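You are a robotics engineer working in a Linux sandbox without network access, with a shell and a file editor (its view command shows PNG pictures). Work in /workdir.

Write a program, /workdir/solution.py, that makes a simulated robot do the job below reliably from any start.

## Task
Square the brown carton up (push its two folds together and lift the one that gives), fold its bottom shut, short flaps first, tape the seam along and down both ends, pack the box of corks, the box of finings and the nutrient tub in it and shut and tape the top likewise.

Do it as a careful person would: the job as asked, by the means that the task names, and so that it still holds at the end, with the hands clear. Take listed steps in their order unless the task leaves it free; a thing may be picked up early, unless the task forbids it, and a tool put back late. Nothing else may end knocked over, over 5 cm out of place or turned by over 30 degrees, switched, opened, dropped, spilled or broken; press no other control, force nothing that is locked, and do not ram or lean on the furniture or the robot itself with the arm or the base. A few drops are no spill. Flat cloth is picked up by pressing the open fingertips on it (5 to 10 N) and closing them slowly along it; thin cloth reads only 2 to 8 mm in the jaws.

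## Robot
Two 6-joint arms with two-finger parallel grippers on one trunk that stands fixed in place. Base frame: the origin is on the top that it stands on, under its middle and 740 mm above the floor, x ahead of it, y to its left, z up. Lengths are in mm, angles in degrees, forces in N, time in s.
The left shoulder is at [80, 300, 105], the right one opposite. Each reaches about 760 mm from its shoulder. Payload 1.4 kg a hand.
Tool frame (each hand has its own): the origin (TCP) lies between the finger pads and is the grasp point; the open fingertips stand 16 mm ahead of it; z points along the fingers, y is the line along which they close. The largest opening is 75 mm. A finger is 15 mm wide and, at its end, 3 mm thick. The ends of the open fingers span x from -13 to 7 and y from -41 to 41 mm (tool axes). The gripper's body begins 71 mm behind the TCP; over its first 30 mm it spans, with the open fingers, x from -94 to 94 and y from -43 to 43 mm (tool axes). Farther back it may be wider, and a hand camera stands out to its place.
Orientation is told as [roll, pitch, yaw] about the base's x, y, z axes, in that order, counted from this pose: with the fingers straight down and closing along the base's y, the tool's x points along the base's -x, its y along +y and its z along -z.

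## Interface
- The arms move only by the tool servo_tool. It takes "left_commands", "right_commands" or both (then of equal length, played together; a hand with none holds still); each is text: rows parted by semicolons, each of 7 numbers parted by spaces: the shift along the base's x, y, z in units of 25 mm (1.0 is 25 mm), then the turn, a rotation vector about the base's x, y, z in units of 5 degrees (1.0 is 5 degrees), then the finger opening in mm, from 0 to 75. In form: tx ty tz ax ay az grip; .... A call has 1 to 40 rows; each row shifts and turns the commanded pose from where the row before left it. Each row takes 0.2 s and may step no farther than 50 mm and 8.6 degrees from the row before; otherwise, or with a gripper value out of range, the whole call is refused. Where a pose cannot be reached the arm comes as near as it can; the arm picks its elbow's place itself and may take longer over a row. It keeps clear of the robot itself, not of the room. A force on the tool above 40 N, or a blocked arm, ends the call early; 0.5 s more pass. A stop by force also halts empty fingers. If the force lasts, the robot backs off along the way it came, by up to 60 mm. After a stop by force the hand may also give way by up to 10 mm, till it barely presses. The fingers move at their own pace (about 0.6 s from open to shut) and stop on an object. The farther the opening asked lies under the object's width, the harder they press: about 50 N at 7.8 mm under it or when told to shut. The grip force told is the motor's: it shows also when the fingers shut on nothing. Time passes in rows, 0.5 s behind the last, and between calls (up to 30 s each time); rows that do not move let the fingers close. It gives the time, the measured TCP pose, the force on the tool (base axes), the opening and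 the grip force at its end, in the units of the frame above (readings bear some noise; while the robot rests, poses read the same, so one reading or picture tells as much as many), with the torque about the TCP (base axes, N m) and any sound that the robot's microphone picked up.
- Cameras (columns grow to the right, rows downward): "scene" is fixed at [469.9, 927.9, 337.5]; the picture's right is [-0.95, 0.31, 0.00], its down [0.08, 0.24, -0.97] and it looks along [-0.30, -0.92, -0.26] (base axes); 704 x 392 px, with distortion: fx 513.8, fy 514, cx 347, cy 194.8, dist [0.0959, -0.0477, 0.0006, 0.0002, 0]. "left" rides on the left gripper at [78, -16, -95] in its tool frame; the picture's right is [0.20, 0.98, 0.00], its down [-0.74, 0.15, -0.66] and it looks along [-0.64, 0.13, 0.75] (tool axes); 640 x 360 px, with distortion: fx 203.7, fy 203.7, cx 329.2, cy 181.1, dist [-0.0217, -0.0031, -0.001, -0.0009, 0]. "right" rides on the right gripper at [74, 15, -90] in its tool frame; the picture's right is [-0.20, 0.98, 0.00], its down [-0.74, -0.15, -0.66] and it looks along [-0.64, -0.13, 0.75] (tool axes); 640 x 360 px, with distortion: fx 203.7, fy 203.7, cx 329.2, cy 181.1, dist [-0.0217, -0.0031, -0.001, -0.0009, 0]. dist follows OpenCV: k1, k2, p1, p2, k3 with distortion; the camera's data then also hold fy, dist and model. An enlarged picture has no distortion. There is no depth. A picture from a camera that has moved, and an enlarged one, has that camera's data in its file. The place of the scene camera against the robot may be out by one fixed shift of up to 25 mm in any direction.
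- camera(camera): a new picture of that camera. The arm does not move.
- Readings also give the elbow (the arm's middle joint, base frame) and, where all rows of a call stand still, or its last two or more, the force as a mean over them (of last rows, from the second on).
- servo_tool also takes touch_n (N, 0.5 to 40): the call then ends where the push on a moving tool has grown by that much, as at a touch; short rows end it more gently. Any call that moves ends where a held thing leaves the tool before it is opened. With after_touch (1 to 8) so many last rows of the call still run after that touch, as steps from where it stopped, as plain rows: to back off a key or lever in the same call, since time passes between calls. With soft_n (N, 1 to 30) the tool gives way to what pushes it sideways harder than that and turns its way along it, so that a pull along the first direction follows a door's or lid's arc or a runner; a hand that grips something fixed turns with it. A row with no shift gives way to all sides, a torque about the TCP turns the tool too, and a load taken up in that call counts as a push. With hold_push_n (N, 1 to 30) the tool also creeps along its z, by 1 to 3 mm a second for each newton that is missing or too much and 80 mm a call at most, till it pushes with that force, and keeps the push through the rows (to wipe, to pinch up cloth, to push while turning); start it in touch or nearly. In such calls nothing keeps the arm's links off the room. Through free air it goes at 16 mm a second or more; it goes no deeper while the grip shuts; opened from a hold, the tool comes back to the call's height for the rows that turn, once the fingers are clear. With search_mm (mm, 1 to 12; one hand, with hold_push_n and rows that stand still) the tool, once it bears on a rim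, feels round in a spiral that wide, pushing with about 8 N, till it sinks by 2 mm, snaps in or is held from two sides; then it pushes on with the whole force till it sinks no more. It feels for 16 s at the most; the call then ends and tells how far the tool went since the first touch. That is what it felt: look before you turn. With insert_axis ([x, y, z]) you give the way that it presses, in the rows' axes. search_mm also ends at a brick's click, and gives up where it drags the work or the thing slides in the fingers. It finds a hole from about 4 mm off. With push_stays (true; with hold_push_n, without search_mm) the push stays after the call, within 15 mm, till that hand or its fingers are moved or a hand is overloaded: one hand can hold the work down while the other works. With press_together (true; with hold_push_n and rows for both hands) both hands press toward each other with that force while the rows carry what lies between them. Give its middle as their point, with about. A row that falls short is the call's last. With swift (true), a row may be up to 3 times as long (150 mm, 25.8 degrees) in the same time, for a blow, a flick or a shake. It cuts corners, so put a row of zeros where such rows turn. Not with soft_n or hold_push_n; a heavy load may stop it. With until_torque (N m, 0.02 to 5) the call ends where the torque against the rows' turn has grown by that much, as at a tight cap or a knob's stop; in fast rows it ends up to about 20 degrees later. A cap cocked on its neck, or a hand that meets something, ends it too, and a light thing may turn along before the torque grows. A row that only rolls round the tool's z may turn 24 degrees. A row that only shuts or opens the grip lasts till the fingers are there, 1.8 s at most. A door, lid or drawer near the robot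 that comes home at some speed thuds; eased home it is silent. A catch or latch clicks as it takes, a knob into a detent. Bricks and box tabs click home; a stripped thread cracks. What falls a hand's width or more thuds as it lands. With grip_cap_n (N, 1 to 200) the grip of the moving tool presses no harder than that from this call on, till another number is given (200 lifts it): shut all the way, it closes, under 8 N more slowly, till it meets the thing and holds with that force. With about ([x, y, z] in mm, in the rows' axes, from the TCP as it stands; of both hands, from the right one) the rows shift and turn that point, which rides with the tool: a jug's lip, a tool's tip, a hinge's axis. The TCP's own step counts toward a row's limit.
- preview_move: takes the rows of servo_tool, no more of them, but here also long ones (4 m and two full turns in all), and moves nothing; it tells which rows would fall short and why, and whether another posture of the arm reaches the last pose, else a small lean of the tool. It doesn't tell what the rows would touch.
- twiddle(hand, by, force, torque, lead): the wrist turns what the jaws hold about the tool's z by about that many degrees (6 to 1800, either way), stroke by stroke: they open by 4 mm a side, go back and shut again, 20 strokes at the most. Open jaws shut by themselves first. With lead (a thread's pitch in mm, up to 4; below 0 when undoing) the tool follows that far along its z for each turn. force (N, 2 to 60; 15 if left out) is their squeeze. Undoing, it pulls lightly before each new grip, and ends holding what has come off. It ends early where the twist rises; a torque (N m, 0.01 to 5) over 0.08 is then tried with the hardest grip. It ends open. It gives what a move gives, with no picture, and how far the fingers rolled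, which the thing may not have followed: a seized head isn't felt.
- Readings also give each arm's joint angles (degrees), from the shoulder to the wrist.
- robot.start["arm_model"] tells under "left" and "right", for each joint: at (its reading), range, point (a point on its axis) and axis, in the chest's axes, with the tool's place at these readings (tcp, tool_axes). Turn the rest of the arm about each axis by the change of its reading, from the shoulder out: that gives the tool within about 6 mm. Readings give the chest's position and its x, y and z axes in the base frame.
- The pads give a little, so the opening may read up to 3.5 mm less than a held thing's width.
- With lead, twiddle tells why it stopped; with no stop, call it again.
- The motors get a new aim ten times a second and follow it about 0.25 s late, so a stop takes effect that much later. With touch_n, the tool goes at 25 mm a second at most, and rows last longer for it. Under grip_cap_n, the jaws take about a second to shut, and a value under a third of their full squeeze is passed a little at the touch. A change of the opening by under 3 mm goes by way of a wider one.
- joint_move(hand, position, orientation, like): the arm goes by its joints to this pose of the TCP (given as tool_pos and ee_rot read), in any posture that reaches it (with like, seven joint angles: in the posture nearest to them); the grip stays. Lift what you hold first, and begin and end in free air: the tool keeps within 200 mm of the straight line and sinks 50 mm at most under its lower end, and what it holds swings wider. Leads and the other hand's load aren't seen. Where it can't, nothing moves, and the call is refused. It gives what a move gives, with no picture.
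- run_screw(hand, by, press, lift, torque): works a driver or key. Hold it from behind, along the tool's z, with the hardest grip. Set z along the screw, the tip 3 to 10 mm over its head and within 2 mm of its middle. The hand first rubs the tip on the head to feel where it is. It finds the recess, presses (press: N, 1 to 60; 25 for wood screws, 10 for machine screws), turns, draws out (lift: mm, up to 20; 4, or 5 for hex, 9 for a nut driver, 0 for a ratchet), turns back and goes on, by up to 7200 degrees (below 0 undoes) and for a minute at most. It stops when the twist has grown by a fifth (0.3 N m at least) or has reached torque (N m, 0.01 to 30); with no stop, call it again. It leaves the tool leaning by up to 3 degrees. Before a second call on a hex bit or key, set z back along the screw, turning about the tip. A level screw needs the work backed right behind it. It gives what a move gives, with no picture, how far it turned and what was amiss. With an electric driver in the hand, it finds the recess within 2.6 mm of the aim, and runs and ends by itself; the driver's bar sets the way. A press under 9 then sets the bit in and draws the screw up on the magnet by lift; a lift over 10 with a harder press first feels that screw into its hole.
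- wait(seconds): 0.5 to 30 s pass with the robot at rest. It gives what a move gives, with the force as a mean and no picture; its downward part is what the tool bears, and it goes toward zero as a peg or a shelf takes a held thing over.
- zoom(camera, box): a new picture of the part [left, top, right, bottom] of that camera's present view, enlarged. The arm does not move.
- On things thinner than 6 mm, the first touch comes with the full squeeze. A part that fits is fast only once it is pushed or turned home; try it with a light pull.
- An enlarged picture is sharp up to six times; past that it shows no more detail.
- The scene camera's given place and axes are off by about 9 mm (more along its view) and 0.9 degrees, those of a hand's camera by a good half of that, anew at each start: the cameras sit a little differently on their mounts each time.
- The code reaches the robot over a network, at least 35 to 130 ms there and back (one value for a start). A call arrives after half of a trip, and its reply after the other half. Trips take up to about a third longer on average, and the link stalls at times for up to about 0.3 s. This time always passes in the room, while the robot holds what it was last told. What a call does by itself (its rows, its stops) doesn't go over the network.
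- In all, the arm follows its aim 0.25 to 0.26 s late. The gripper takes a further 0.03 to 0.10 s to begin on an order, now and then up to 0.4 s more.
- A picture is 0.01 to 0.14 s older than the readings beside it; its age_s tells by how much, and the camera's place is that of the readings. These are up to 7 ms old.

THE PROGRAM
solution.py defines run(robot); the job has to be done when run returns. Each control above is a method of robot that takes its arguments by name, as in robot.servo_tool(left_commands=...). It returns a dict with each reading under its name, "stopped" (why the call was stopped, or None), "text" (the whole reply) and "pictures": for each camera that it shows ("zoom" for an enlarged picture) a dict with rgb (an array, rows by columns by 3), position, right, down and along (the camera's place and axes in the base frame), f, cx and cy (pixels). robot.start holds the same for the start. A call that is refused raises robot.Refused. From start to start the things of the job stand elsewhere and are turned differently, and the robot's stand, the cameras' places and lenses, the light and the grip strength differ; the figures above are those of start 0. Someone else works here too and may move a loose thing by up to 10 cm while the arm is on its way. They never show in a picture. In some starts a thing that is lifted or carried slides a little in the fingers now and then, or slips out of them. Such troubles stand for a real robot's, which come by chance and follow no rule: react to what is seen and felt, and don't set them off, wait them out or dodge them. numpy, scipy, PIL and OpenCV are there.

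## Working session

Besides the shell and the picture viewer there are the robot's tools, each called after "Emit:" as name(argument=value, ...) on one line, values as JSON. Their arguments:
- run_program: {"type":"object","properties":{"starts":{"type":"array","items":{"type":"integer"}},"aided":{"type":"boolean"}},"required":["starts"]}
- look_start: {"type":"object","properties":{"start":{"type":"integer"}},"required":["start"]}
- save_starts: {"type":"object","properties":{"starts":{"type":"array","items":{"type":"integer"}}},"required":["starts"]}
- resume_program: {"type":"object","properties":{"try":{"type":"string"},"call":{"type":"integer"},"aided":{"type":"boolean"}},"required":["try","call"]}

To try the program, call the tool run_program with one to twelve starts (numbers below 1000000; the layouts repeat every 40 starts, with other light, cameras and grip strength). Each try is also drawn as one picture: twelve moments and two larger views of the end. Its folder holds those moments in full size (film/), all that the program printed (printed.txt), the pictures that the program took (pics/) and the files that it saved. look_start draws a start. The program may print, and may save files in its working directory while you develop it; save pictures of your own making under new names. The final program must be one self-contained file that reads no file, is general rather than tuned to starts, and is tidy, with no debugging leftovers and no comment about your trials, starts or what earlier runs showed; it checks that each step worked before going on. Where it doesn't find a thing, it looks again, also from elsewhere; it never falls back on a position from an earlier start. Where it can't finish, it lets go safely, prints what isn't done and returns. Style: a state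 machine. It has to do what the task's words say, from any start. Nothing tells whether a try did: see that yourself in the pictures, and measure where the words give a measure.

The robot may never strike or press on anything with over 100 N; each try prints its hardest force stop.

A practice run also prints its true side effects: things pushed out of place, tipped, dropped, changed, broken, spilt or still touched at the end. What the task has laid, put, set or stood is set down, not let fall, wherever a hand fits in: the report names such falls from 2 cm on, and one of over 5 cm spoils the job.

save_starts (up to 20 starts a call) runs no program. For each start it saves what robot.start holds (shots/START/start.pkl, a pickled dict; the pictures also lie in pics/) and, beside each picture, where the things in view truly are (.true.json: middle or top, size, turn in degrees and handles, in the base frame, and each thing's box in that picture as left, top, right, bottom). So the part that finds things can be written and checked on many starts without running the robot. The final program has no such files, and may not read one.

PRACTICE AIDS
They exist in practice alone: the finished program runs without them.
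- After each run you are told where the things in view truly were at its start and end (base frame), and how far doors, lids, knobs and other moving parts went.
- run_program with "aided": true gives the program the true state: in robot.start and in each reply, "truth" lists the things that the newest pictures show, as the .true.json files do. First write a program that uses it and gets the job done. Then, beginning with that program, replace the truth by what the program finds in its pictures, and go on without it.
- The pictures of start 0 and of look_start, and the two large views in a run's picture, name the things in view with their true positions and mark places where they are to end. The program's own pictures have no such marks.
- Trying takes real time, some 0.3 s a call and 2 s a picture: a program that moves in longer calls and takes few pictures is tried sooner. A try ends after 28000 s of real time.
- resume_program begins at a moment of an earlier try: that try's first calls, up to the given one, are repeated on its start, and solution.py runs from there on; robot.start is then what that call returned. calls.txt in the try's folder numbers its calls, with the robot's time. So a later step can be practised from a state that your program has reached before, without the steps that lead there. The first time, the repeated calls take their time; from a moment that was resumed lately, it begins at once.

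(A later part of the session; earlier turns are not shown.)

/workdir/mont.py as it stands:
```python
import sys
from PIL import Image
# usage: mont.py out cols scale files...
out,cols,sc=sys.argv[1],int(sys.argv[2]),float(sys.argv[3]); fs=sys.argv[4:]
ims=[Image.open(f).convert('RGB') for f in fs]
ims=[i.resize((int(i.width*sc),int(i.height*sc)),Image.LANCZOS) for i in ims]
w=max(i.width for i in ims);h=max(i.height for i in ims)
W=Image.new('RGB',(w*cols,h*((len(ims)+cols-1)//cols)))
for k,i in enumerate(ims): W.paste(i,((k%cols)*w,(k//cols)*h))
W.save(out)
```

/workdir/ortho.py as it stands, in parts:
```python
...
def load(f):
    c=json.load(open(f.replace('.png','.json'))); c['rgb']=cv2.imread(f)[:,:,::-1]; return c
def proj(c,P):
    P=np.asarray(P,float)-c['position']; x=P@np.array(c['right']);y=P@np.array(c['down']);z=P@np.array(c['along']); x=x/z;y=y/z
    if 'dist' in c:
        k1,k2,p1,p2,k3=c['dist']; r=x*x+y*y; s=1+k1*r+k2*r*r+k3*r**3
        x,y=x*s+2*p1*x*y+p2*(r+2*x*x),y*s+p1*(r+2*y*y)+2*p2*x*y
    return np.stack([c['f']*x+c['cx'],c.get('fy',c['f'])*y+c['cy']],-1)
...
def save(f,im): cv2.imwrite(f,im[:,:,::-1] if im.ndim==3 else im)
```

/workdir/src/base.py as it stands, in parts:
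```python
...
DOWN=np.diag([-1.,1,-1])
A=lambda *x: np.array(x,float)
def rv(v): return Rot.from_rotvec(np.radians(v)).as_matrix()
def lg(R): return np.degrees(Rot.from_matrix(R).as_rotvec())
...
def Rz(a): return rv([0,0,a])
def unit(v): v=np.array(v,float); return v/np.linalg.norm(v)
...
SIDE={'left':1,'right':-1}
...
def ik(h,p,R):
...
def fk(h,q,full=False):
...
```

```bash
cd /workdir; ls runs; cat runs/009*/log.txt | head; D=$(ls -d runs/*_start11 | tail -1); python3 mont.py pics/a.png 4 .6 $(ls $D/pics/*.png | grep -v /000_ | awk 'NR%4==0')
```

```text
002_start1
004_start2
005_start2
006_start6
007_start28
008_start11
009_start11
009_start2
009_start3cat: 'runs/009*/log.txt': No such file or directory
```

View /workdir/pics/a.png

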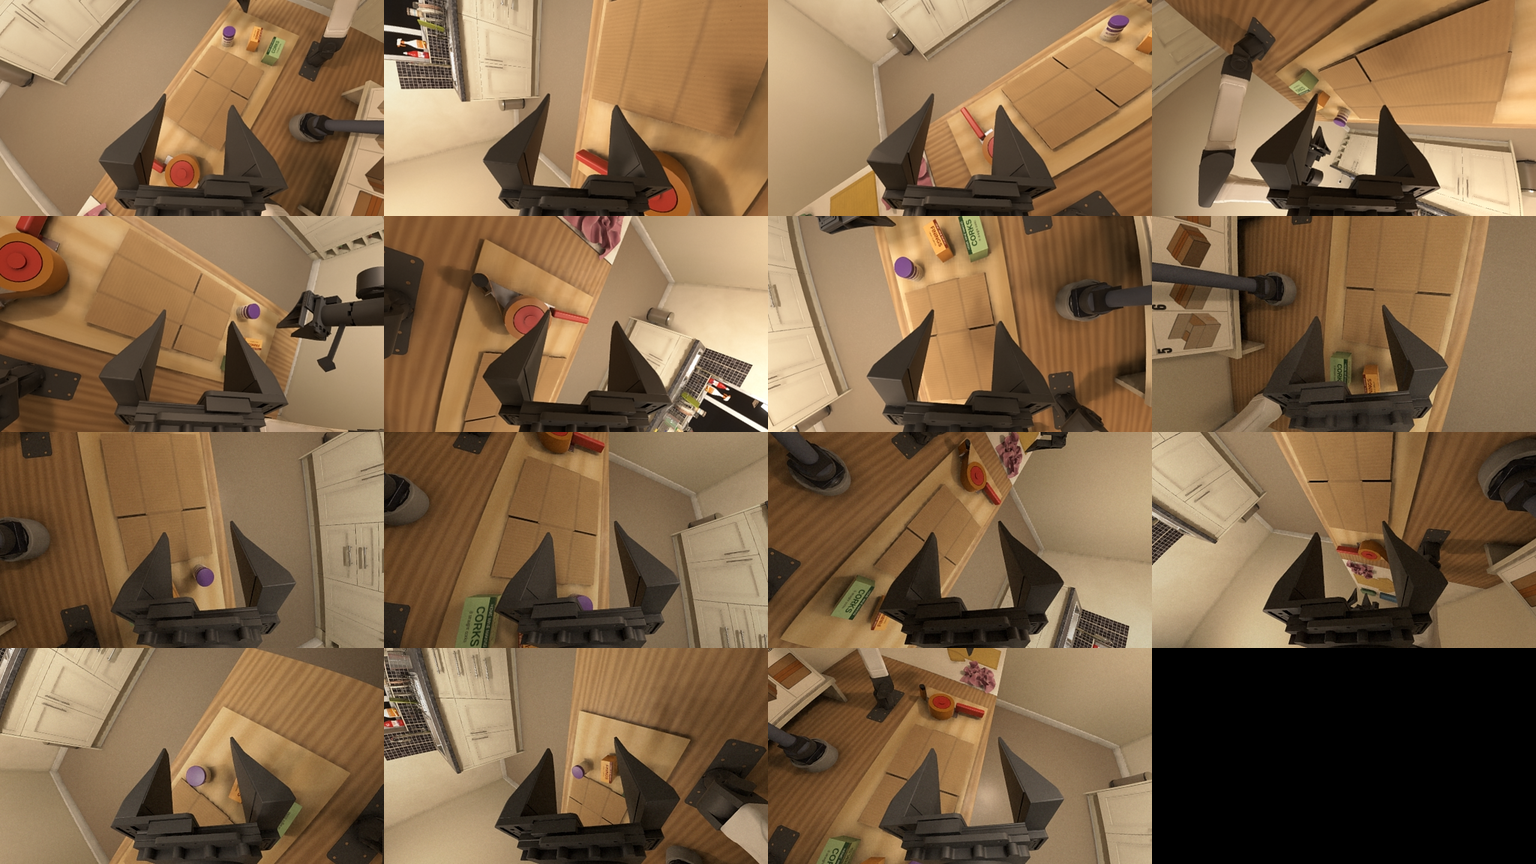

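```bash
cd /workdir; cat > cal1.py <<'E'
exec(open('src/base.py').read())
import sys, scipy.sparse as sp
from scipy.sparse.linalg import spsolve
np.set_printoptions(precision=2)
def Rc(c): return np.c_[c['right'],c['down'],c['along']]
def rays(c,uv):
    K=np.array([[c['f'],0,c['cx']],[0,c.get('fy',c['f']),c['cy']],[0,0,1]])
    n=cv2.undistortPoints(np.array(uv,float).reshape(-1,1,2),K,np.array(c.get('dist',np.zeros(5)))).reshape(-1,2)
    n=np.c_[n,np.ones(len(n))]; return n/np.linalg.norm(n,axis=1)[:,None]
def feats(c,mask):
    g=cv2.cvtColor(c['rgb'],cv2.COLOR_RGB2GRAY)
    k,d=cv2.SIFT_create(1500,contrastThreshold=.015,enable_precise_upscale=True).detectAndCompute(g,mask)
    d=np.sqrt(d/d.sum(1,keepdims=True)); return rays(c,[x.pt for x in k]),d
if __name__=='__main__':
  for s in (11,2,3):
    out,T,sc=pickle.load(open(f'runs/009_start{s}/cal.pkl','rb'))
    masks={}
    for h in SIDE:
        st=np.array([o[4]['rgb'][...,0] for o in out if o[0]==h]); m=np.percentile(st,70,axis=0)<105
        masks[h]=(1-cv2.dilate(m.astype(np.uint8),np.ones((13,13))))*255
        print(h,np.mean([o[2][1].T@(o[4]['position']-o[2][0]) for o in out if o[0]==h],0),np.std([o[2][1].T@(o[4]['position']-o[2][0]) for o in out if o[0]==h],0))
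    cv2.imwrite('pics/mask.png',np.hstack(list(masks.values())))
    F=[feats(o[4],masks[o[0]]) for o in out]; print([len(f[0]) for f in F])
    M=[]
    for i in range(len(out)):
        for j in range(i):
            S=F[i][1]@F[j][1].T; D=np.sqrt(np.maximum(0,2-2*S)); a=D.argmin(1); two=np.partition(D,1,axis=1)[:,:2]
            ok=(two[:,0]<.75*two[:,1])&(D.argmin(0)[a]==np.arange(len(a)))&(two[:,0]<.4)
            I=np.nonzero(ok)[0]; J=a[I]
            u=F[i][0][I]@Rc(out[i][4]).T; v=F[j][0][J]@Rc(out[j][4]).T; t=unit(out[j][4]['position']-out[i][4]['position'])
            e=np.cross(u,v)@t/np.sqrt((np.cross(t,u)**2).sum(1)+(np.cross(t,v)**2).sum(1))
            ok=(np.abs(e)<.12)&(u@t>v@t-.1)
            M+=[(i,j,x,y) for x,y in zip(I[ok],J[ok])]
    print(len(M)); pickle.dump(([f[0] for f in F],M),open(f'm{s}.pkl','wb'))
E
time python3 cal1.py
```

```text
left [ 78.07 -15.99 -95.65] [0.52 0.74 0.34]
right [ 77.91  16.04 -95.02] [0.29 0.41 0.22]
[844, 592, 556, 799, 644, 552, 615, 644, 622, 639, 697, 527, 520, 699, 638, 651, 739, 621, 740, 669, 854, 860, 947, 850, 829, 598, 478, 624, 848, 830, 600, 972, 664, 705, 738, 670, 1161, 814, 752, 775, 716, 898, 897, 960, 1079, 861, 935, 826, 825, 847, 991, 814, 905, 815, 584, 1115, 971, 756, 958, 1162]
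23294
left [ 77.66 -16.54 -95.22] [1.05 0.8  0.71]
right [ 77.8   16.02 -94.67] [0.47 0.27 0.29]
[714, 782, 690, 921, 849, 705, 720, 773, 661, 607, 843, 701, 599, 769, 667, 676, 1015, 543, 809, 734, 984, 864, 776, 852, 964, 770, 724, 774, 988, 912, 545, 659, 437, 596, 668, 532, 734, 602, 602, 707, 609, 754, 848, 763, 800, 665, 868, 805, 940, 653, 701, 532, 519, 626, 590, 907, 772, 513, 547, 932]
25706
left [ 78.07 -15.96 -95.91] [0.66 0.97 0.39]
right [ 77.89  16.05 -95.05] [0.28 0.58 0.18]
[1229, 1066, 912, 1162, 949, 777, 697, 668, 899, 968, 1049, 995, 689, 1200, 1044, 848, 1053, 909, 1023, 1023, 1136, 1153, 1162, 1198, 1200, 1027, 758, 720, 1140, 997, 619, 781, 677, 686, 878, 603, 1113, 983, 663, 816, 748, 1021, 1105, 924, 978, 999, 904, 876, 835, 871, 964, 858, 818, 1016, 834, 885, 802, 691, 895, 1009]
21489
real	0m32.700s
user	0m55.902s
sys	0m1.818s
```

```bash
cd /workdir; cat > t.py <<'E'
from cal1 import *
for s in (11,2):
    out,T,sc=pickle.load(open(f'runs/009_start{s}/cal.pkl','rb'))
    for o in out[:10]+out[30:36]:
        p,R=o[2]; pf,Rf=fk(o[0],o[1])
        print(o[0][0],p,R.T@(o[4]['position']-p),Rf.T@(o[4]['position']-pf),lg(R.T@Rc(o[4])),lg(Rf.T@Rc(o[4])),pf-p)
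E
python3 t.py
```

```text
l [329.4 231.4 179.9] [ 78.73 -15.66 -95.82] [ 78.69 -15.82 -95.56] [-34.51 -27.96  74.63] [-34.48 -27.96  74.72] [-0.16  0.35  0.07]
l [384.5 249.8 184.6] [ 77.22 -15.31 -95.25] [ 76.93 -15.52 -95.04] [-34.35 -28.13  74.56] [-34.47 -28.02  74.51] [ 0.19 -0.05  0.28]
l [411.3 150.5 243.4] [ 77.82 -14.83 -95.95] [ 78.28 -14.8  -95.95] [-34.36 -28.1   74.61] [-34.29 -28.18  74.73] [-0.29  0.24 -0.34]
l [316.4 202.7 334.4] [ 78.1  -15.4  -95.89] [ 77.81 -15.33 -95.8 ] [-34.34 -28.14  74.62] [-34.38 -28.13  74.67] [ 0.12 -0.1   0.31]
l [242.9 133.2 291.2] [ 77.96 -15.28 -95.37] [ 78.23 -14.99 -95.44] [-34.43 -28.03  74.6 ] [-34.42 -28.08  74.65] [ 0.25  0.05 -0.16]
l [211.  131.1 214.8] [ 77.97 -15.11 -95.42] [ 78.24 -15.02 -95.57] [-34.44 -28.13  74.61] [-34.4  -28.15  74.69] [ 0.05  0.11 -0.28]
l [279.9 165.7 225.4] [ 78.06 -15.5  -96.03] [ 78.05 -15.55 -96.12] [-34.41 -28.09  74.61] [-34.45 -28.13  74.63] [-0.   -0.18 -0.07]
l [379.2 211.2 171.9] [ 77.83 -15.58 -96.06] [ 77.99 -15.6  -96.05] [-34.4  -28.1   74.68] [-34.42 -28.09  74.67] [ 0.07  0.14 -0.03]
l [337.2 337.3 170.9] [ 77.68 -15.73 -95.87] [ 77.72 -15.75 -96.04] [-34.46 -28.14  74.68] [-34.44 -28.06  74.69] [ 0.12  0.13 -0.06]
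l [329.6 324.7 196.1] [ 77.93 -15.54 -95.88] [ 77.81 -15.51 -95.81] [-34.48 -28.06  74.69] [-34.44 -27.97  74.67] [-0.03  0.07  0.2 ]
r [ 477.  -126.5  198.6] [ 77.62  15.99 -95.46] [ 77.85  15.9  -95.07] [-29.32 -36.09  96.79] [-29.3  -36.12  96.77] [ 0.1  -0.41  0.19]
r [288.3 -47.1 231.3] [ 77.62  15.7  -94.77] [ 77.62  15.59 -95.01] [-29.39 -36.2   96.72] [-29.34 -36.15  96.78] [ 0.11  0.02 -0.2 ]
r [294.6 -16.9 192.5] [ 77.57  15.73 -95.09] [ 77.99  15.68 -95.46] [-29.4  -36.07  96.76] [-29.44 -36.02  96.75] [ 0.11 -0.06 -0.54]
r [285.5  25.4 178.9] [ 78.03  15.64 -94.93] [ 78.17  15.5  -94.71] [-29.49 -36.06  96.77] [-29.46 -36.01  96.75] [ 0.25 -0.19  0.16]
r [290.  -94.8 207.3] [ 78.22  15.4  -95.2 ] [ 78.07  15.77 -95.06] [-29.53 -36.05  96.77] [-29.47 -36.05  96.81] [-0.27 -0.22  0.09]
r [370.2 -59.9 268.6] [ 77.69  15.79 -95.14] [ 77.56  16.03 -94.83] [-29.41 -36.11  96.83] [-29.33 -36.15  96.84] [-0.21 -0.17  0.24]
l [329.9 231.  179.4] [ 76.81 -15.48 -96.12] [ 76.85 -15.83 -95.96] [-34.33 -28.04  74.7 ] [-34.42 -28.05  74.71] [-0.16  0.18 -0.1 ]
l [383.9 248.6 185.4] [ 77.49 -17.39 -95.69] [ 77.53 -17.51 -95.62] [-34.29 -28.03  74.66] [-34.33 -28.02  74.69] [-0.07 -0.01  0.04]
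l [410.6 150.5 244. ] [ 77.34 -17.04 -95.99] [ 77.26 -16.91 -96.33] [-34.33 -28.06  74.73] [-34.29 -28.04  74.72] [ 0.17 -0.19 -0.16]
l [315.8 202.1 340.8] [ 77.65 -17.35 -95.59] [ 77.26 -17.67 -95.48] [-34.29 -28.04  74.74] [-34.31 -28.04  74.71] [-0.23 -0.31  0.33]
l [244.8 133.4 291.1] [ 76.89 -17.04 -95.87] [ 77.18 -16.93 -96.3 ] [-34.34 -28.    74.74] [-34.25 -28.04  74.68] [ 0.12 -0.06 -0.48]
l [211.2 131.6 213.7] [ 76.99 -16.99 -96.14] [ 76.85 -17.   -95.71] [-34.32 -28.09  74.68] [-34.4  -28.03  74.72] [0.06 0.19 0.41]
l [279.1 164.5 226.4] [ 76.79 -17.44 -95.67] [ 76.87 -17.13 -95.63] [-34.34 -28.03  74.67] [-34.33 -28.04  74.68] [0.24 0.09 0.12]
l [376.5 211.3 166.7] [ 76.58 -16.91 -95.15] [ 76.3  -17.04 -95.36] [-34.36 -28.09  74.67] [-34.37 -28.06  74.62] [ 0.   -0.31 -0.09]
l [337.5 337.1 171.6] [ 76.69 -16.68 -95.04] [ 76.38 -16.67 -95.19] [-34.29 -28.11  74.68] [-34.29 -28.08  74.67] [ 0.05 -0.29  0.01]
l [329.3 324.7 194.7] [ 76.17 -17.12 -95.03] [ 76.28 -16.78 -95.17] [-34.32 -27.98  74.72] [-34.34 -28.07  74.64] [ 0.36 -0.13  0.05]
r [ 477.6 -127.1  198.8] [ 77.95  15.8  -94.53] [ 78.27  15.57 -94.96] [-29.54 -36.21  96.79] [-29.56 -36.05  96.73] [ 0.04 -0.16 -0.49]
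r [288.9 -47.6 230.8] [ 78.29  15.81 -94.01] [ 78.35  15.94 -94.38] [-29.54 -36.17  96.78] [-29.5  -36.18  96.83] [-0.11  0.1  -0.33]
r [295.4 -18.  191.4] [ 78.3   16.02 -94.55] [ 78.05  16.23 -94.42] [-29.62 -36.21  96.77] [-29.59 -36.24  96.77] [-0.23 -0.01  0.2 ]
r [287.1  25.7 177.3] [ 78.13  16.11 -94.4 ] [ 78.11  16.19 -94.38] [-29.56 -36.21  96.79] [-29.52 -36.17  96.77] [ 0.01 -0.13 -0.02]
r [290.8 -94.1 208.9] [ 78.3   15.98 -94.69] [ 78.31  16.13 -94.27] [-29.54 -36.13  96.8 ] [-29.57 -36.24  96.79] [-0.13 -0.1   0.28]
r [370.5 -59.7 269. ] [ 78.12  16.09 -94.43] [ 78.2   15.87 -94.12] [-29.47 -36.12  96.82] [-29.48 -36.2   96.75] [ 0.15 -0.12  0.28]
```

```bash
cd /workdir; cat > cal2.py <<'E'
from cal1 import *
MOUNT={'left':(A(78,-16,-95.5),rv([-34.38,-28.08,74.67])),'right':(A(78,16,-95),rv([-29.48,-36.15,96.78]))}
def gtorque(h,q):
    p,R,P,AX=fk(h,q,True)
    ms=[(2,1.47,(P[1]+P[2])/2),(3,.98,(P[2]+P[3])/2),(4,.47,P[3]*.25+P[4]*.75+AX[4]*45),(5,.4,P[4]+R[:,2]*5),(6,.75,P[4]+R[:,2]*75)]
    return np.array([sum(np.cross(c-P[j],A(0,0,-9.81*m))@AX[j] for k,m,c in ms if k>j) for j in range(6)])/1000
def solve(out,F,M,fn,sig,x0=None,scales=(.04,.02,.01,.005,.003,.002,.002,.002),local=None):
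    M=np.array(M); I,J=M[:,0],M[:,1]; u0=np.array([F[i][a] for i,_,a,_ in M]); v0=np.array([F[j][b] for _,j,_,b in M])
    x=np.zeros(len(sig)) if x0 is None else x0.copy(); n=len(out)
    for sc in scales:
        C=[fn(x,i) for i in range(n)]; G=np.zeros((6*n,len(x)))
        for i in range(n):
            for k in local(i):
                y=x.copy(); y[k]+=1e-3; p,R=fn(y,i); G[6*i:6*i+3,k]=(p-C[i][0])/1e-3; G[6*i+3:6*i+6,k]=np.radians(lg(R@C[i][1].T))/1e-3
        P=np.array([c[0] for c in C]); R=np.array([c[1] for c in C])
        u=np.einsum('nij,nj->ni',R[I],u0); v=np.einsum('nij,nj->ni',R[J],v0); t=P[J]-P[I]
        def res(u,v,t): return (np.cross(u,v)*t).sum(1)/np.sqrt((np.cross(t,u)**2).sum(1)+(np.cross(t,v)**2).sum(1))
        e=res(u,v,t); D=np.zeros((len(e),12))
        for k in range(3):
            d=np.eye(3)[k]; D[:,6+k]=(res(u,v,t+d*1e-3)-e)/1e-3; D[:,k]=-D[:,6+k]
            D[:,3+k]=(res(u+1e-6*np.cross(d,u),v,t)-e)/1e-6; D[:,9+k]=(res(u,v+1e-6*np.cross(d,v),t)-e)/1e-6
        Js=sp.csr_matrix((D.ravel(),(np.repeat(np.arange(len(e)),12),np.c_[6*I[:,None]+np.arange(6),6*J[:,None]+np.arange(6)].ravel())),shape=(len(e),6*n))
        dx=np.zeros(len(x))
        for it in range(4):
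            ee=e+Js@(G@dx); w=1/(1+(ee/sc)**2)**2/sc**2
            H=G.T@(Js.T@Js.multiply(w[:,None])).toarray()@G+np.diag(1/sig**2); dx=-np.linalg.solve(H,G.T@(Js.T@(w*e))+x/sig**2)
        x=x+dx
    print('inl',(np.abs(ee)<.003).mean(),'med px',np.median(np.abs(ee))*204)
    return x
if __name__=='__main__':
  for s in (11,2,3):
    out,T,sc=pickle.load(open(f'runs/009_start{s}/cal.pkl','rb')); F,M=pickle.load(open(f'm{s}.pkl','rb'))
    TQ=[gtorque(o[0],o[1]) for o in out]
    def fn(x,i):
        h=out[i][0]; y=x[:24] if h=='left' else x[24:48]
        q=out[i][1]+y[:6]+y[12:18]*TQ[i]+y[18:24]*np.tanh(TQ[i]/.1)
        if len(x)>48: q=q+x[48+6*i:54+6*i]
        p,R=fk(h,q); return p+R@(MOUNT[h][0]+y[6:9]),R@rv(y[9:12])@MOUNT[h][1]
    l0=lambda i: list(range(24) if i<30 else range(24,48))
    for e in (1e-6,.5):
        sig=np.tile(np.r_[[1,1,1,3,3,3],[4]*3,[.5]*3,[e]*12],2)
        x=solve(out,F,M,fn,sig,local=l0); print(x.reshape(2,-1))
    x=solve(out,F,M,fn,np.r_[sig,[.3]*360],np.r_[x,[0]*360],local=lambda i:l0(i)+list(range(48+6*i,54+6*i)),scales=(.01,.005,.003,.002,.002)); print(x[:48].reshape(2,-1)); d=x[48:].reshape(2,30,6); print(d.std(1))
    pickle.dump((x,[fn(x,i) for i in range(60)]),open(f'x{s}.pkl','wb'))
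E
time python3 cal2.py
```

```text
inl 0.49077015540482527 med px 0.6280489096510588
[[-2.06  0.54 -0.72 -3.98 -1.36 -0.57  8.74 -4.14 -1.54 -0.33 -0.1   0.08  0.    0.    0.   -0.    0.    0.    0.    0.   -0.   -0.    0.    0.  ]
 [-2.34 -0.14  0.04  2.57 -1.82  2.26  6.16  2.4  -5.77  0.27 -0.57  0.01  0.    0.   -0.    0.    0.    0.    0.   -0.    0.    0.    0.    0.  ]]
inl 0.5496694427749635 med px 0.5264070162377735
[[-1.96  0.1  -3.07 -2.57 -1.4  -0.5   6.7  -3.28  0.36 -0.18  0.23  0.07  0.    0.03  0.45 -0.1   0.83  0.    0.    0.02 -0.77 -0.41  0.14  0.  ]
 [-2.24 -0.29  0.19  2.09 -1.83  2.19  5.79  2.22 -4.53  0.26 -0.5   0.01  0.    0.06 -0.    0.33 -0.13  0.    0.   -0.07  0.05  0.12  0.22  0.  ]]
inl 0.6698291405512149 med px 0.2726537985361943
[[-1.57 -0.1  -0.33 -3.66 -1.53 -0.67  7.57 -2.75 -0.51 -0.07  0.11  0.04  0.    0.02  0.03  0.08  0.62  0.    0.   -0.03 -0.08 -0.06  0.27  0.  ]
 [-1.61  0.53  0.4   2.09 -2.2   2.22  4.51  2.28 -4.71  0.38 -0.38  0.01  0.    0.02 -0.1   0.12 -0.04  0.    0.    0.13  0.1   0.07  0.04  0.  ]]
[[0.15 0.11 0.13 0.11 0.22 0.16]
 [0.22 0.14 0.13 0.11 0.25 0.16]]
inl 0.5194118104722633 med px 0.5783794576344634
[[ 0.7  -0.35  1.74 -1.47 -1.06  1.93 -2.15  1.02  1.82 -0.42 -0.18  0.03  0.    0.    0.   -0.    0.    0.    0.   -0.    0.   -0.    0.    0.  ]
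 [-0.79  0.59  0.24 -0.44  3.23  4.32 -4.98  0.47 -5.37  0.32 -0.15  0.08  0.    0.   -0.    0.    0.    0.    0.    0.    0.    0.    0.    0.  ]]
inl 0.571617521201276 med px 0.48317991468089816
[[ 0.54 -0.34  0.8  -1.47 -0.99  1.94 -2.88  1.32  3.95 -0.34  0.03  0.02  0.    0.04  0.12  0.23  0.32  0.    0.   -0.1   0.2  -0.04  0.21  0.  ]
 [-0.92 -0.04  0.83 -1.03  3.26  4.25 -5.89  0.42 -3.48  0.37 -0.    0.08  0.    0.08 -0.05  0.42  0.68  0.    0.   -0.01  0.21  0.13  0.09  0.  ]]
inl 0.6673150237298685 med px 0.26370219222726476
[[ 0.45  0.15  0.14 -0.9  -0.92  1.98 -2.22  1.55  4.64 -0.32  0.02  0.01  0.   -0.01  0.07  0.17  0.18  0.    0.    0.04  0.04 -0.    0.18  0.  ]
 [-1.04  0.38  0.67 -0.36  3.11  4.16 -5.93  0.41 -4.08  0.5  -0.05  0.08  0.    0.   -0.12  0.24  0.17  0.    0.    0.1   0.17 -0.01  0.13  0.  ]]
[[0.13 0.08 0.17 0.11 0.07 0.11]
 [0.15 0.07 0.14 0.11 0.09 0.08]]
inl 0.5109125599143748 med px 0.5910777762368213
[[ 0.26  0.59  0.31  3.4  -0.87 -3.43  3.39 -1.28 -5.53 -0.87 -0.18 -0.07  0.    0.    0.    0.    0.    0.    0.    0.    0.    0.    0.    0.  ]
 [-0.47  1.   -0.15  4.33  0.61 -6.28 -0.56  0.35 -3.65 -0.03 -0.33 -0.19  0.    0.   -0.   -0.    0.    0.    0.    0.   -0.    0.    0.    0.  ]]
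inl 0.5484666573595793 med px 0.5224458028508417
[[ 0.06  0.2  -0.36  2.37 -0.79 -3.5   2.75 -0.96 -3.95 -0.77 -0.14 -0.08  0.    0.03  0.19  0.18 -0.48  0.    0.    0.04 -0.09  0.79  0.32  0.  ]
 [-0.49  0.29  0.62  3.52  0.63 -6.3  -1.6   0.09 -2.59 -0.06 -0.16 -0.19  0.    0.05 -0.05  0.35  0.45  0.    0.    0.07  0.16  0.27  0.08  0.  ]]
inl 0.6368374517194844 med px 0.3175881753360727
[[ 0.    0.32 -0.65  3.61 -0.8  -3.44  1.57 -0.3  -2.77 -0.71 -0.11 -0.09  0.    0.03  0.14  0.13 -0.05  0.    0.    0.08 -0.16  0.13  0.06  0.  ]
 [-0.65  0.24 -0.19  3.83  0.72 -6.35 -1.69  0.25 -2.66 -0.    0.05 -0.19  0.    0.04  0.12  0.29  0.32  0.    0.    0.06 -0.05  0.12  0.3   0.  ]]
[[0.15 0.1  0.11 0.1  0.11 0.13]
 [0.13 0.1  0.14 0.11 0.1  0.08]]
real	0m16.936s
user	0m24.825s
sys	0m0.255s
```

```bash
cd /workdir; cat > t.py <<'E'
from cal2 import *
from ortho import proj,save
ims=[]
for s in (11,2,3):
    out,T,sc=pickle.load(open(f'runs/009_start{s}/cal.pkl','rb')); x,C=pickle.load(open(f'x{s}.pkl','rb'))
    for i in (3,27,39):
        c=dict(out[i][4]); c['position']=C[i][0]; c['right'],c['down'],c['along']=C[i][1].T
        im=c['rgb'].copy(); b=T['packing board']; Q=Rz(b['yaw'])
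        w=T['back wall']; ax=unit(A(*T['right wall']['centre'])-T['left wall']['centre']); Q2=Rz(np.degrees(np.arctan2(ax[1],ax[0])))
        for P in ([A(*b['centre'])+Q@A(430*a,165*e,6) for a,e in ((1,1),(1,-1),(-1,-1),(-1,1),(1,1))],[A(*w['centre'])+Q2@A(185*a-75,125*e,2) for a,e in ((1,1),(1,-1),(-1,-1),(-1,1),(1,1))]):
            for a,e in zip(P,P[1:]):
                for u,v in proj(c,np.linspace(a,e,20)):
                    if 0<u<639 and 0<v<359: cv2.circle(im,(int(round(u)),int(round(v))),1,(0,255,255),-1)
        ims.append(im)
    for k,h in enumerate(SIDE):
        q=A(0,25,-15,80,0,0); y=x[24*k:]; print(s,h,fk(h,q+y[:6]+y[12:18]*gtorque(h,q)+y[18:24]*np.tanh(gtorque(h,q)/.1))[0]-fk(h,q)[0])
save('pics/a.png',np.vstack([np.hstack(ims[i:i+3]) for i in (0,3,6)]))
E
python3 t.py
```

```text
11 left [ 16.31 -14.69  -1.76]
11 right [ -9.01 -13.93  -2.47]
2 left [ 1.4   1.53 -3.44]
2 right [ 0.96  6.07 -3.44]
3 left [-15.13  -4.95   0.32]
3 right [-17.83  -6.42  -1.23]
```

View /workdir/pics/a.png

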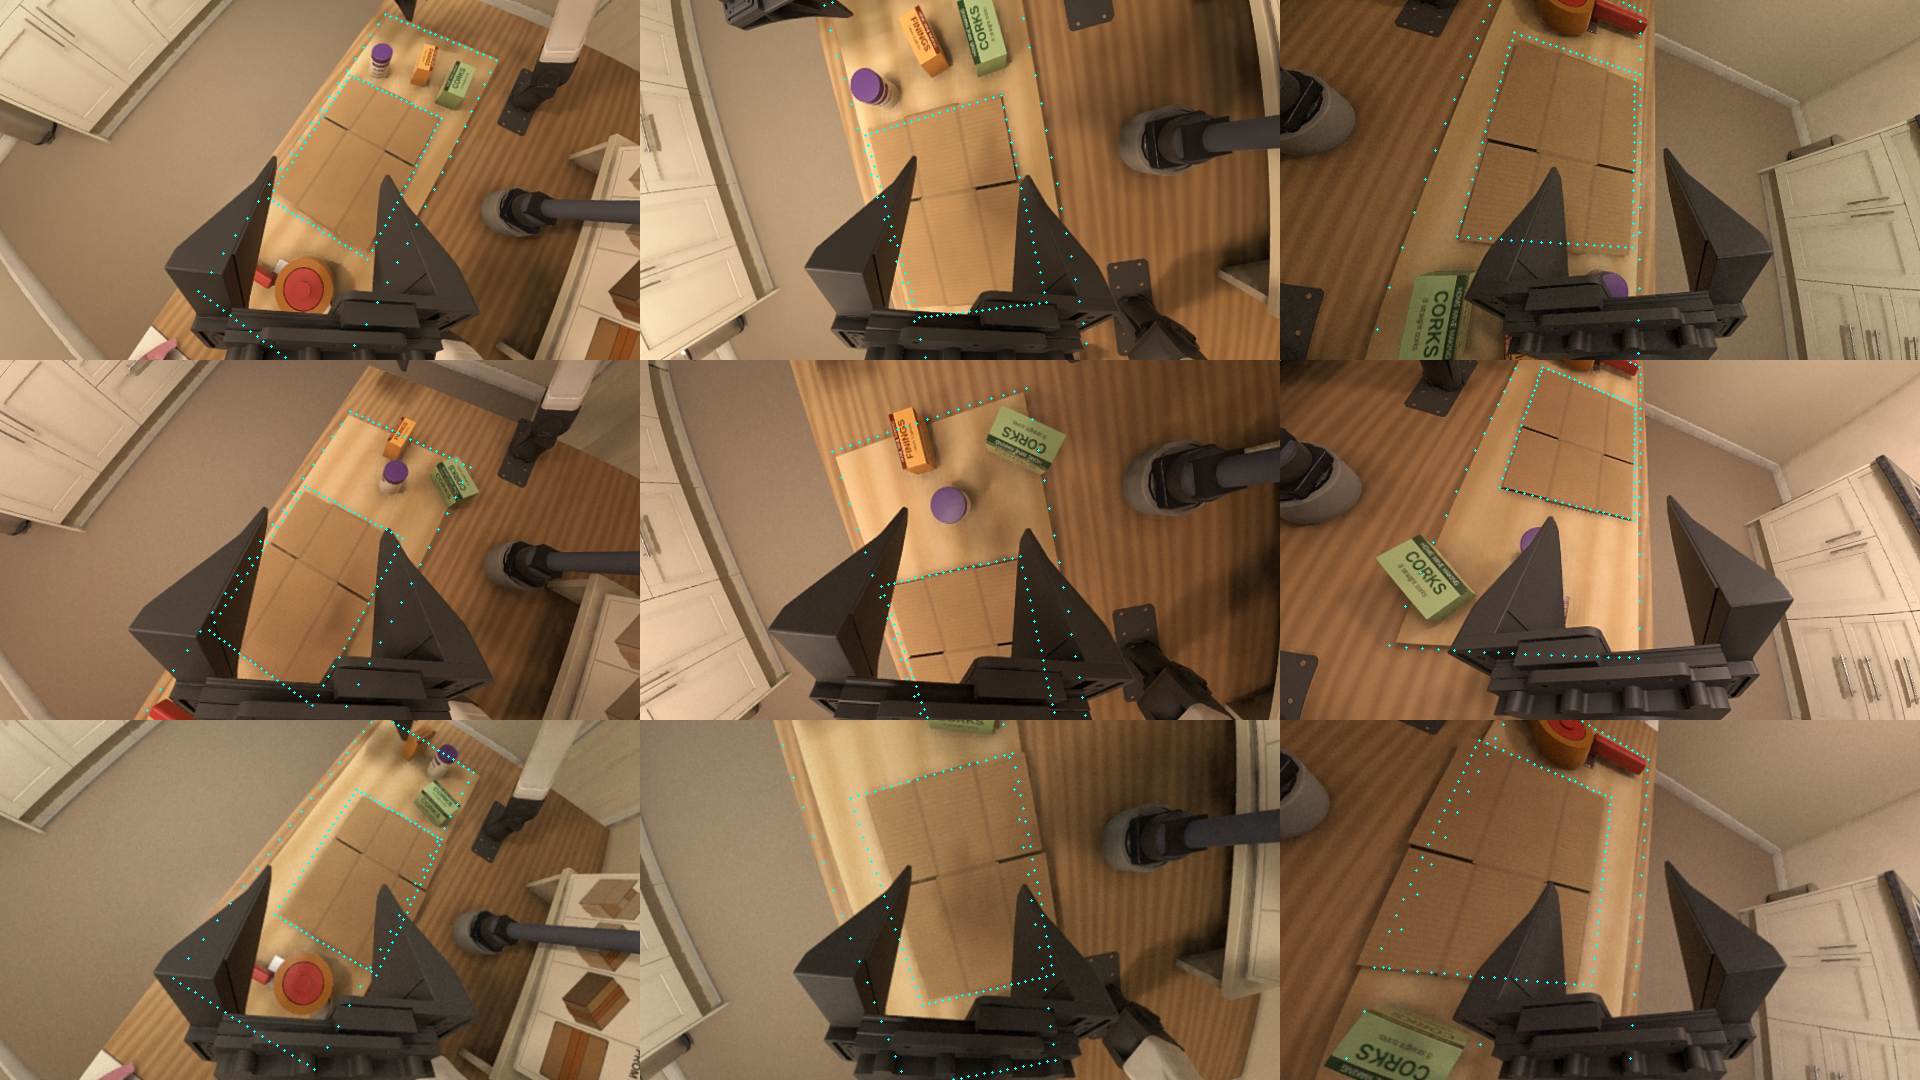

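```bash
cd /workdir; cat > cal3.py <<'E'
from cal2 import *
for s in (11,2,3):
    out,T,sc=pickle.load(open(f'runs/009_start{s}/cal.pkl','rb')); F,M=pickle.load(open(f'm{s}.pkl','rb'))
    TQ=[gtorque(o[0],o[1]) for o in out]
    N=33
    def fn(x,i):
        h=out[i][0]; y=x[:N] if h=='left' else x[N:2*N]
        q=out[i][1]+y[12:18]*TQ[i]+y[18:24]*np.tanh(TQ[i]/.1)
        if len(x)>2*N: q=q+x[2*N+6*i:2*N+6+6*i]
        R=fk(h,q+y[:6])[1]; p=fk(h,q+y[24:30])[0]+y[30:33]; return p+R@(MOUNT[h][0]+y[6:9]),R@rv(y[9:12])@MOUNT[h][1]
    l0=lambda i: list(range(N) if i<30 else range(N,2*N))
    def pr(x):
        for y in x[:2*N].reshape(2,-1): print(' rot',y[:6],'pos',y[24:30],'base',y[30:],'mnt',y[6:12],'\n     c',y[12:18],'b',y[18:24])
    for e in (1e-6,.3):
        sig=np.tile(np.r_[[1,1,1,3,3,3],[4]*3,[.5]*3,[e]*12,[1,1,1,3,3,3],[10]*3],2)
        x=solve(out,F,M,fn,sig,local=l0)
    x=solve(out,F,M,fn,np.r_[sig,[.2]*360],np.r_[x,[0]*360],local=lambda i:l0(i)+list(range(2*N+6*i,2*N+6+6*i)),scales=(.01,.005,.003,.002,.002)); pr(x); d=x[2*N:].reshape(2,30,6); print(d.std(1))
    pickle.dump((x,[fn(x,i) for i in range(60)]),open(f'x{s}.pkl','wb'))
E
time python3 cal3.py
```

```text
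inl 0.5060959903837898 med px 0.6015940084405194
inl 0.5610028333476431 med px 0.5068643537018542
inl 0.6690564093758049 med px 0.2761205625124876
 rot [-0.04 -0.4  -0.4  -3.57 -1.54 -0.58] pos [-0.27 -0.24  0.3  -4.2  -1.27 -1.11] base [-8.04  0.06  3.47] mnt [ 7.09 -2.76 -0.03 -0.2   0.13  0.01] 
     c [0.   0.06 0.02 0.21 0.47 0.  ] b [ 0.   -0.06 -0.01 -0.06  0.29  0.  ]
 rot [-0.33  0.28  0.28  2.49 -2.13  2.03] pos [-0.21  0.48 -0.09  2.54 -1.8   1.18] base [ 8.04 -0.06 -3.47] mnt [ 4.53  2.96 -5.07  0.34 -0.39  0.01] 
     c [ 0.    0.02 -0.07  0.07 -0.06  0.  ] b [0.   0.07 0.02 0.06 0.04 0.  ]
[[0.12 0.08 0.08 0.08 0.17 0.14]
 [0.16 0.08 0.07 0.09 0.23 0.15]]
inl 0.5520112036100522 med px 0.5255375042949589
inl 0.5875671049560414 med px 0.4504560488846311
inl 0.6667315023729868 med px 0.26450437485156314
 rot [ 0.63 -0.06 -0.06 -0.57 -0.92  1.96] pos [ 0.59  0.3   0.15 -1.17 -0.88  0.98] base [-1.55  2.69  0.56] mnt [-1.42  2.3   5.41 -0.31 -0.    0.01] 
     c [0.   0.04 0.08 0.16 0.2  0.  ] b [0.   0.02 0.01 0.   0.2  0.  ]
 rot [-0.69  0.01  0.01  0.06  3.12  4.3 ] pos [-0.69  0.47 -0.03 -0.47  3.24  1.14] base [ 1.55 -2.69 -0.56] mnt [-5.35  2.99 -3.51  0.37 -0.01  0.03] 
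     c [0.   0.04 0.01 0.18 0.16 0.  ] b [ 0.    0.04 -0.   -0.    0.19  0.  ]
[[0.13 0.06 0.07 0.06 0.07 0.08]
 [0.12 0.05 0.05 0.04 0.06 0.07]]
inl 0.5211968914328261 med px 0.5749577990127824
inl 0.5516310670575644 med px 0.5169068232454225
inl 0.6360928847317232 med px 0.31886218137991135
 rot [ 0.18  0.26  0.26  2.32 -0.75 -3.58] pos [ 0.27  0.26 -0.67  3.23 -0.68 -0.99] base [-2.    0.49  1.19] mnt [ 1.72 -2.19 -2.36 -0.67 -0.11 -0.06] 
     c [ 0.    0.05  0.19  0.18 -0.02  0.  ] b [ 0.    0.05 -0.04  0.08  0.09  0.  ]
 rot [-0.32  0.32  0.32  2.88  0.75 -6.42] pos [-0.33  0.32 -0.67  4.14  0.9  -1.48] base [ 2.   -0.49 -1.19] mnt [-1.49 -3.44 -2.68 -0.06  0.01 -0.11] 
     c [0.   0.05 0.17 0.32 0.28 0.  ] b [ 0.    0.06 -0.03  0.08  0.27  0.  ]
[[0.13 0.07 0.08 0.07 0.09 0.11]
 [0.11 0.08 0.09 0.09 0.09 0.07]]
real	0m25.711s
user	0m33.847s
sys	0m0.254s
```

```bash
cd /workdir; cat > t.py <<'E'
from cal2 import *
from ortho import proj,save
from scipy.optimize import minimize
from scipy.ndimage import map_coordinates
CAL={}
for s in (11,2,3):
    out,T,sc=pickle.load(open(f'runs/009_start{s}/cal.pkl','rb')); x,C=pickle.load(open(f'x{s}.pkl','rb'))
    w=T['back wall']; ax=unit(A(*T['right wall']['centre'])-T['left wall']['centre']); Q2=Rz(np.degrees(np.arctan2(ax[1],ax[0])))
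    P=np.array([A(*w['centre'])+Q2@A(-110,e,1) for e in np.r_[55:120:4,-120:-55:4]])
    cams=[]
    for i in range(60):
        c=dict(out[i][4]); c['position']=C[i][0]; c['right'],c['down'],c['along']=C[i][1].T
        g=c['rgb'][...,0].astype(np.float32); c['bh']=cv2.morphologyEx(g,cv2.MORPH_BLACKHAT,np.ones((9,9))); cams.append(c)
    d=np.zeros(3)
    for sg in (8,4,2,1):
        for c in cams: c['g']=cv2.GaussianBlur(c['bh'],(0,0),sg)
        f=lambda d:-sum(map_coordinates(c['g'],proj(c,P-d).T[::-1],order=1).sum() for c in cams if ((P-c['position'])@c['along']).min()>50)
        d=minimize(f,d,method='Nelder-Mead',options=dict(initial_simplex=np.r_[[d],d+np.eye(3)*sg],xatol=.1,fatol=9)).x
    print(s,d); CAL[s]={}
    for k,h in enumerate(SIDE):
        y=x[33*k:33*k+33].copy(); y[30:33]+=d; CAL[s][h]=y.round(3).tolist()
        for q0 in (A(0,25,-15,80,0,0),ik(h,A(350,100*SIDE[h],30),DOWN)[0]):
            q=q0+y[12:18]*gtorque(h,q0)+y[18:24]*np.tanh(gtorque(h,q0)/.1); print(s,h,y[30:33],fk(h,q+y[24:30])[0]+y[30:33]-fk(h,q0)[0])
json.dump(CAL,open('cal.json','w'))
E
python3 t.py
```

```text
11 [-1.19  4.64  2.21]
11 left [-9.23  4.7   5.68] [ 6.97 -1.53 -0.11]
11 left [-9.23  4.7   5.68] [ 0.86 -8.51  0.74]
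11 right [ 6.85  4.59 -1.26] [-2.08 -0.96 -1.29]
11 right [ 6.85  4.59 -1.26] [ 2.09 -4.95 -2.55]
2 [ 0.88 -5.52  5.34]
2 left [-0.67 -2.82  5.91] [ 2.01 -1.08 -0.82]
2 left [-0.67 -2.82  5.91] [ 0.82 -1.67 -0.48]
2 right [ 2.43 -8.21  4.78] [ 4.56 -2.03 -0.31]
2 right [ 2.43 -8.21  4.78] [ 0.62 -2.44  0.74]
3 [19.53  3.41  0.77]
3 left [17.53  3.9   1.96] [ 2.67  2.65 -0.13]
3 left [17.53  3.9   1.96] [ 3.37 11.12 -0.37]
3 right [21.53  2.92 -0.42] [ 3.06  2.53 -1.83]
3 right [21.53  2.92 -0.42] [ 4.09 -7.87 -2.03]
```

```bash
cd /workdir; cat > tips.py <<'E'
from cal2 import *
from ortho import proj,save,load
def tipcam(h,c,y=np.zeros(6)):
    c=dict(c); c['position']=MOUNT[h][0]+y[:3]; c['right'],c['down'],c['along']=(rv(y[3:])@MOUNT[h][1]).T; return c
TIPS=A([7,-38.5,16],[7,38.5,16])
def findtips(h,c,g):
    o=[]
    for u,v in proj(tipcam(h,c),TIPS).astype(int):
        w=cv2.resize(g[v-30:v+40,u-35:u+35].astype(np.float32),None,fx=4,fy=4,interpolation=cv2.INTER_CUBIC)
        lo,hi=np.percentile(w,4),np.percentile(w,60)
        n,l,st,_=cv2.connectedComponentsWithStats((w<.5*(lo+hi)).astype(np.uint8)); k=1+np.argmax(st[1:,4])
        Y,X=np.nonzero(l==k); m=Y<Y.min()+8
        o.append([u-35+(X[m].mean()+.5)/4-.5,v-30+(Y[m].mean()+.5)/4-.5])
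    return np.array(o)
if __name__=='__main__':
  for h in SIDE:
    o=[]
    for s in range(1,40):
        c=load(f'shots/{s}/pics/000_{h}.png'); o.append((findtips(h,c,c['rgb'][...,0])-proj(tipcam(h,c),TIPS)).ravel())
        if s<3: print(c['cx'],c['cy'],c['dist'])
    o=np.array(o); print(h,np.median(o,0),o.mean(0),o.std(0),(o[:,2:]-o[:,:2]).mean(0),(o[:,2:]-o[:,:2]).std(0))
  for s in (11,2,3):
    out,T,sc=pickle.load(open(f'runs/009_start{s}/cal.pkl','rb')); x,C=pickle.load(open(f'x{s}.pkl','rb'))
    for k,h in enumerate(SIDE):
        cs_=[o[4] for o in out if o[0]==h]; g=np.percentile([c['rgb'][...,0] for c in cs_],70,axis=0)
        print(s,h,(findtips(h,cs_[0],g)-proj(tipcam(h,cs_[0]),TIPS)).ravel(),(findtips(h,cs_[0],g)-proj(tipcam(h,cs_[0],x[33*k+6:33*k+12]),TIPS)).ravel())
E
python3 tips.py
```

```text
329.2 181.1 [-0.0217, -0.0031, -0.001, -0.0009, 0]
329.2 181.1 [-0.0217, -0.0031, -0.001, -0.0009, 0]
left [-2.08  0.87 -0.86  1.6 ] [-3.23 -1.17  0.44 -0.57] [5.43 9.79 7.97 9.46] [3.67 0.6 ] [ 7.69 10.8 ]
329.2 181.1 [-0.0217, -0.0031, -0.001, -0.0009, 0]
329.2 181.1 [-0.0217, -0.0031, -0.001, -0.0009, 0]
right [ 1.24  4.12  3.97 -1.5 ] [ 0.71  3.14  3.02 -7.92] [ 5.99  7.31 11.01 16.38] [  2.31 -11.06] [11.13 17.29]
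11 left [ 2.67 14.38  0.01 13.14] [-0.8   3.77  0.84  4.25]
11 right [ 2.48  4.38 -1.66  5.69] [1.63 4.59 3.52 4.5 ]
2 left [-6.95  5.64  0.5   6.58] [-0.12  3.77  2.1   4.42]
2 right [-1.02 -6.35  1.89 -7.21] [3.87 2.88 6.85 2.46]
3 left [-2.8   3.89 -3.08  2.56] [-4.76  3.48 -2.29  3.26]
3 right [-0.91 -0.59 -0.09 -1.73] [-5.27  4.33 -4.23  3.33]
```

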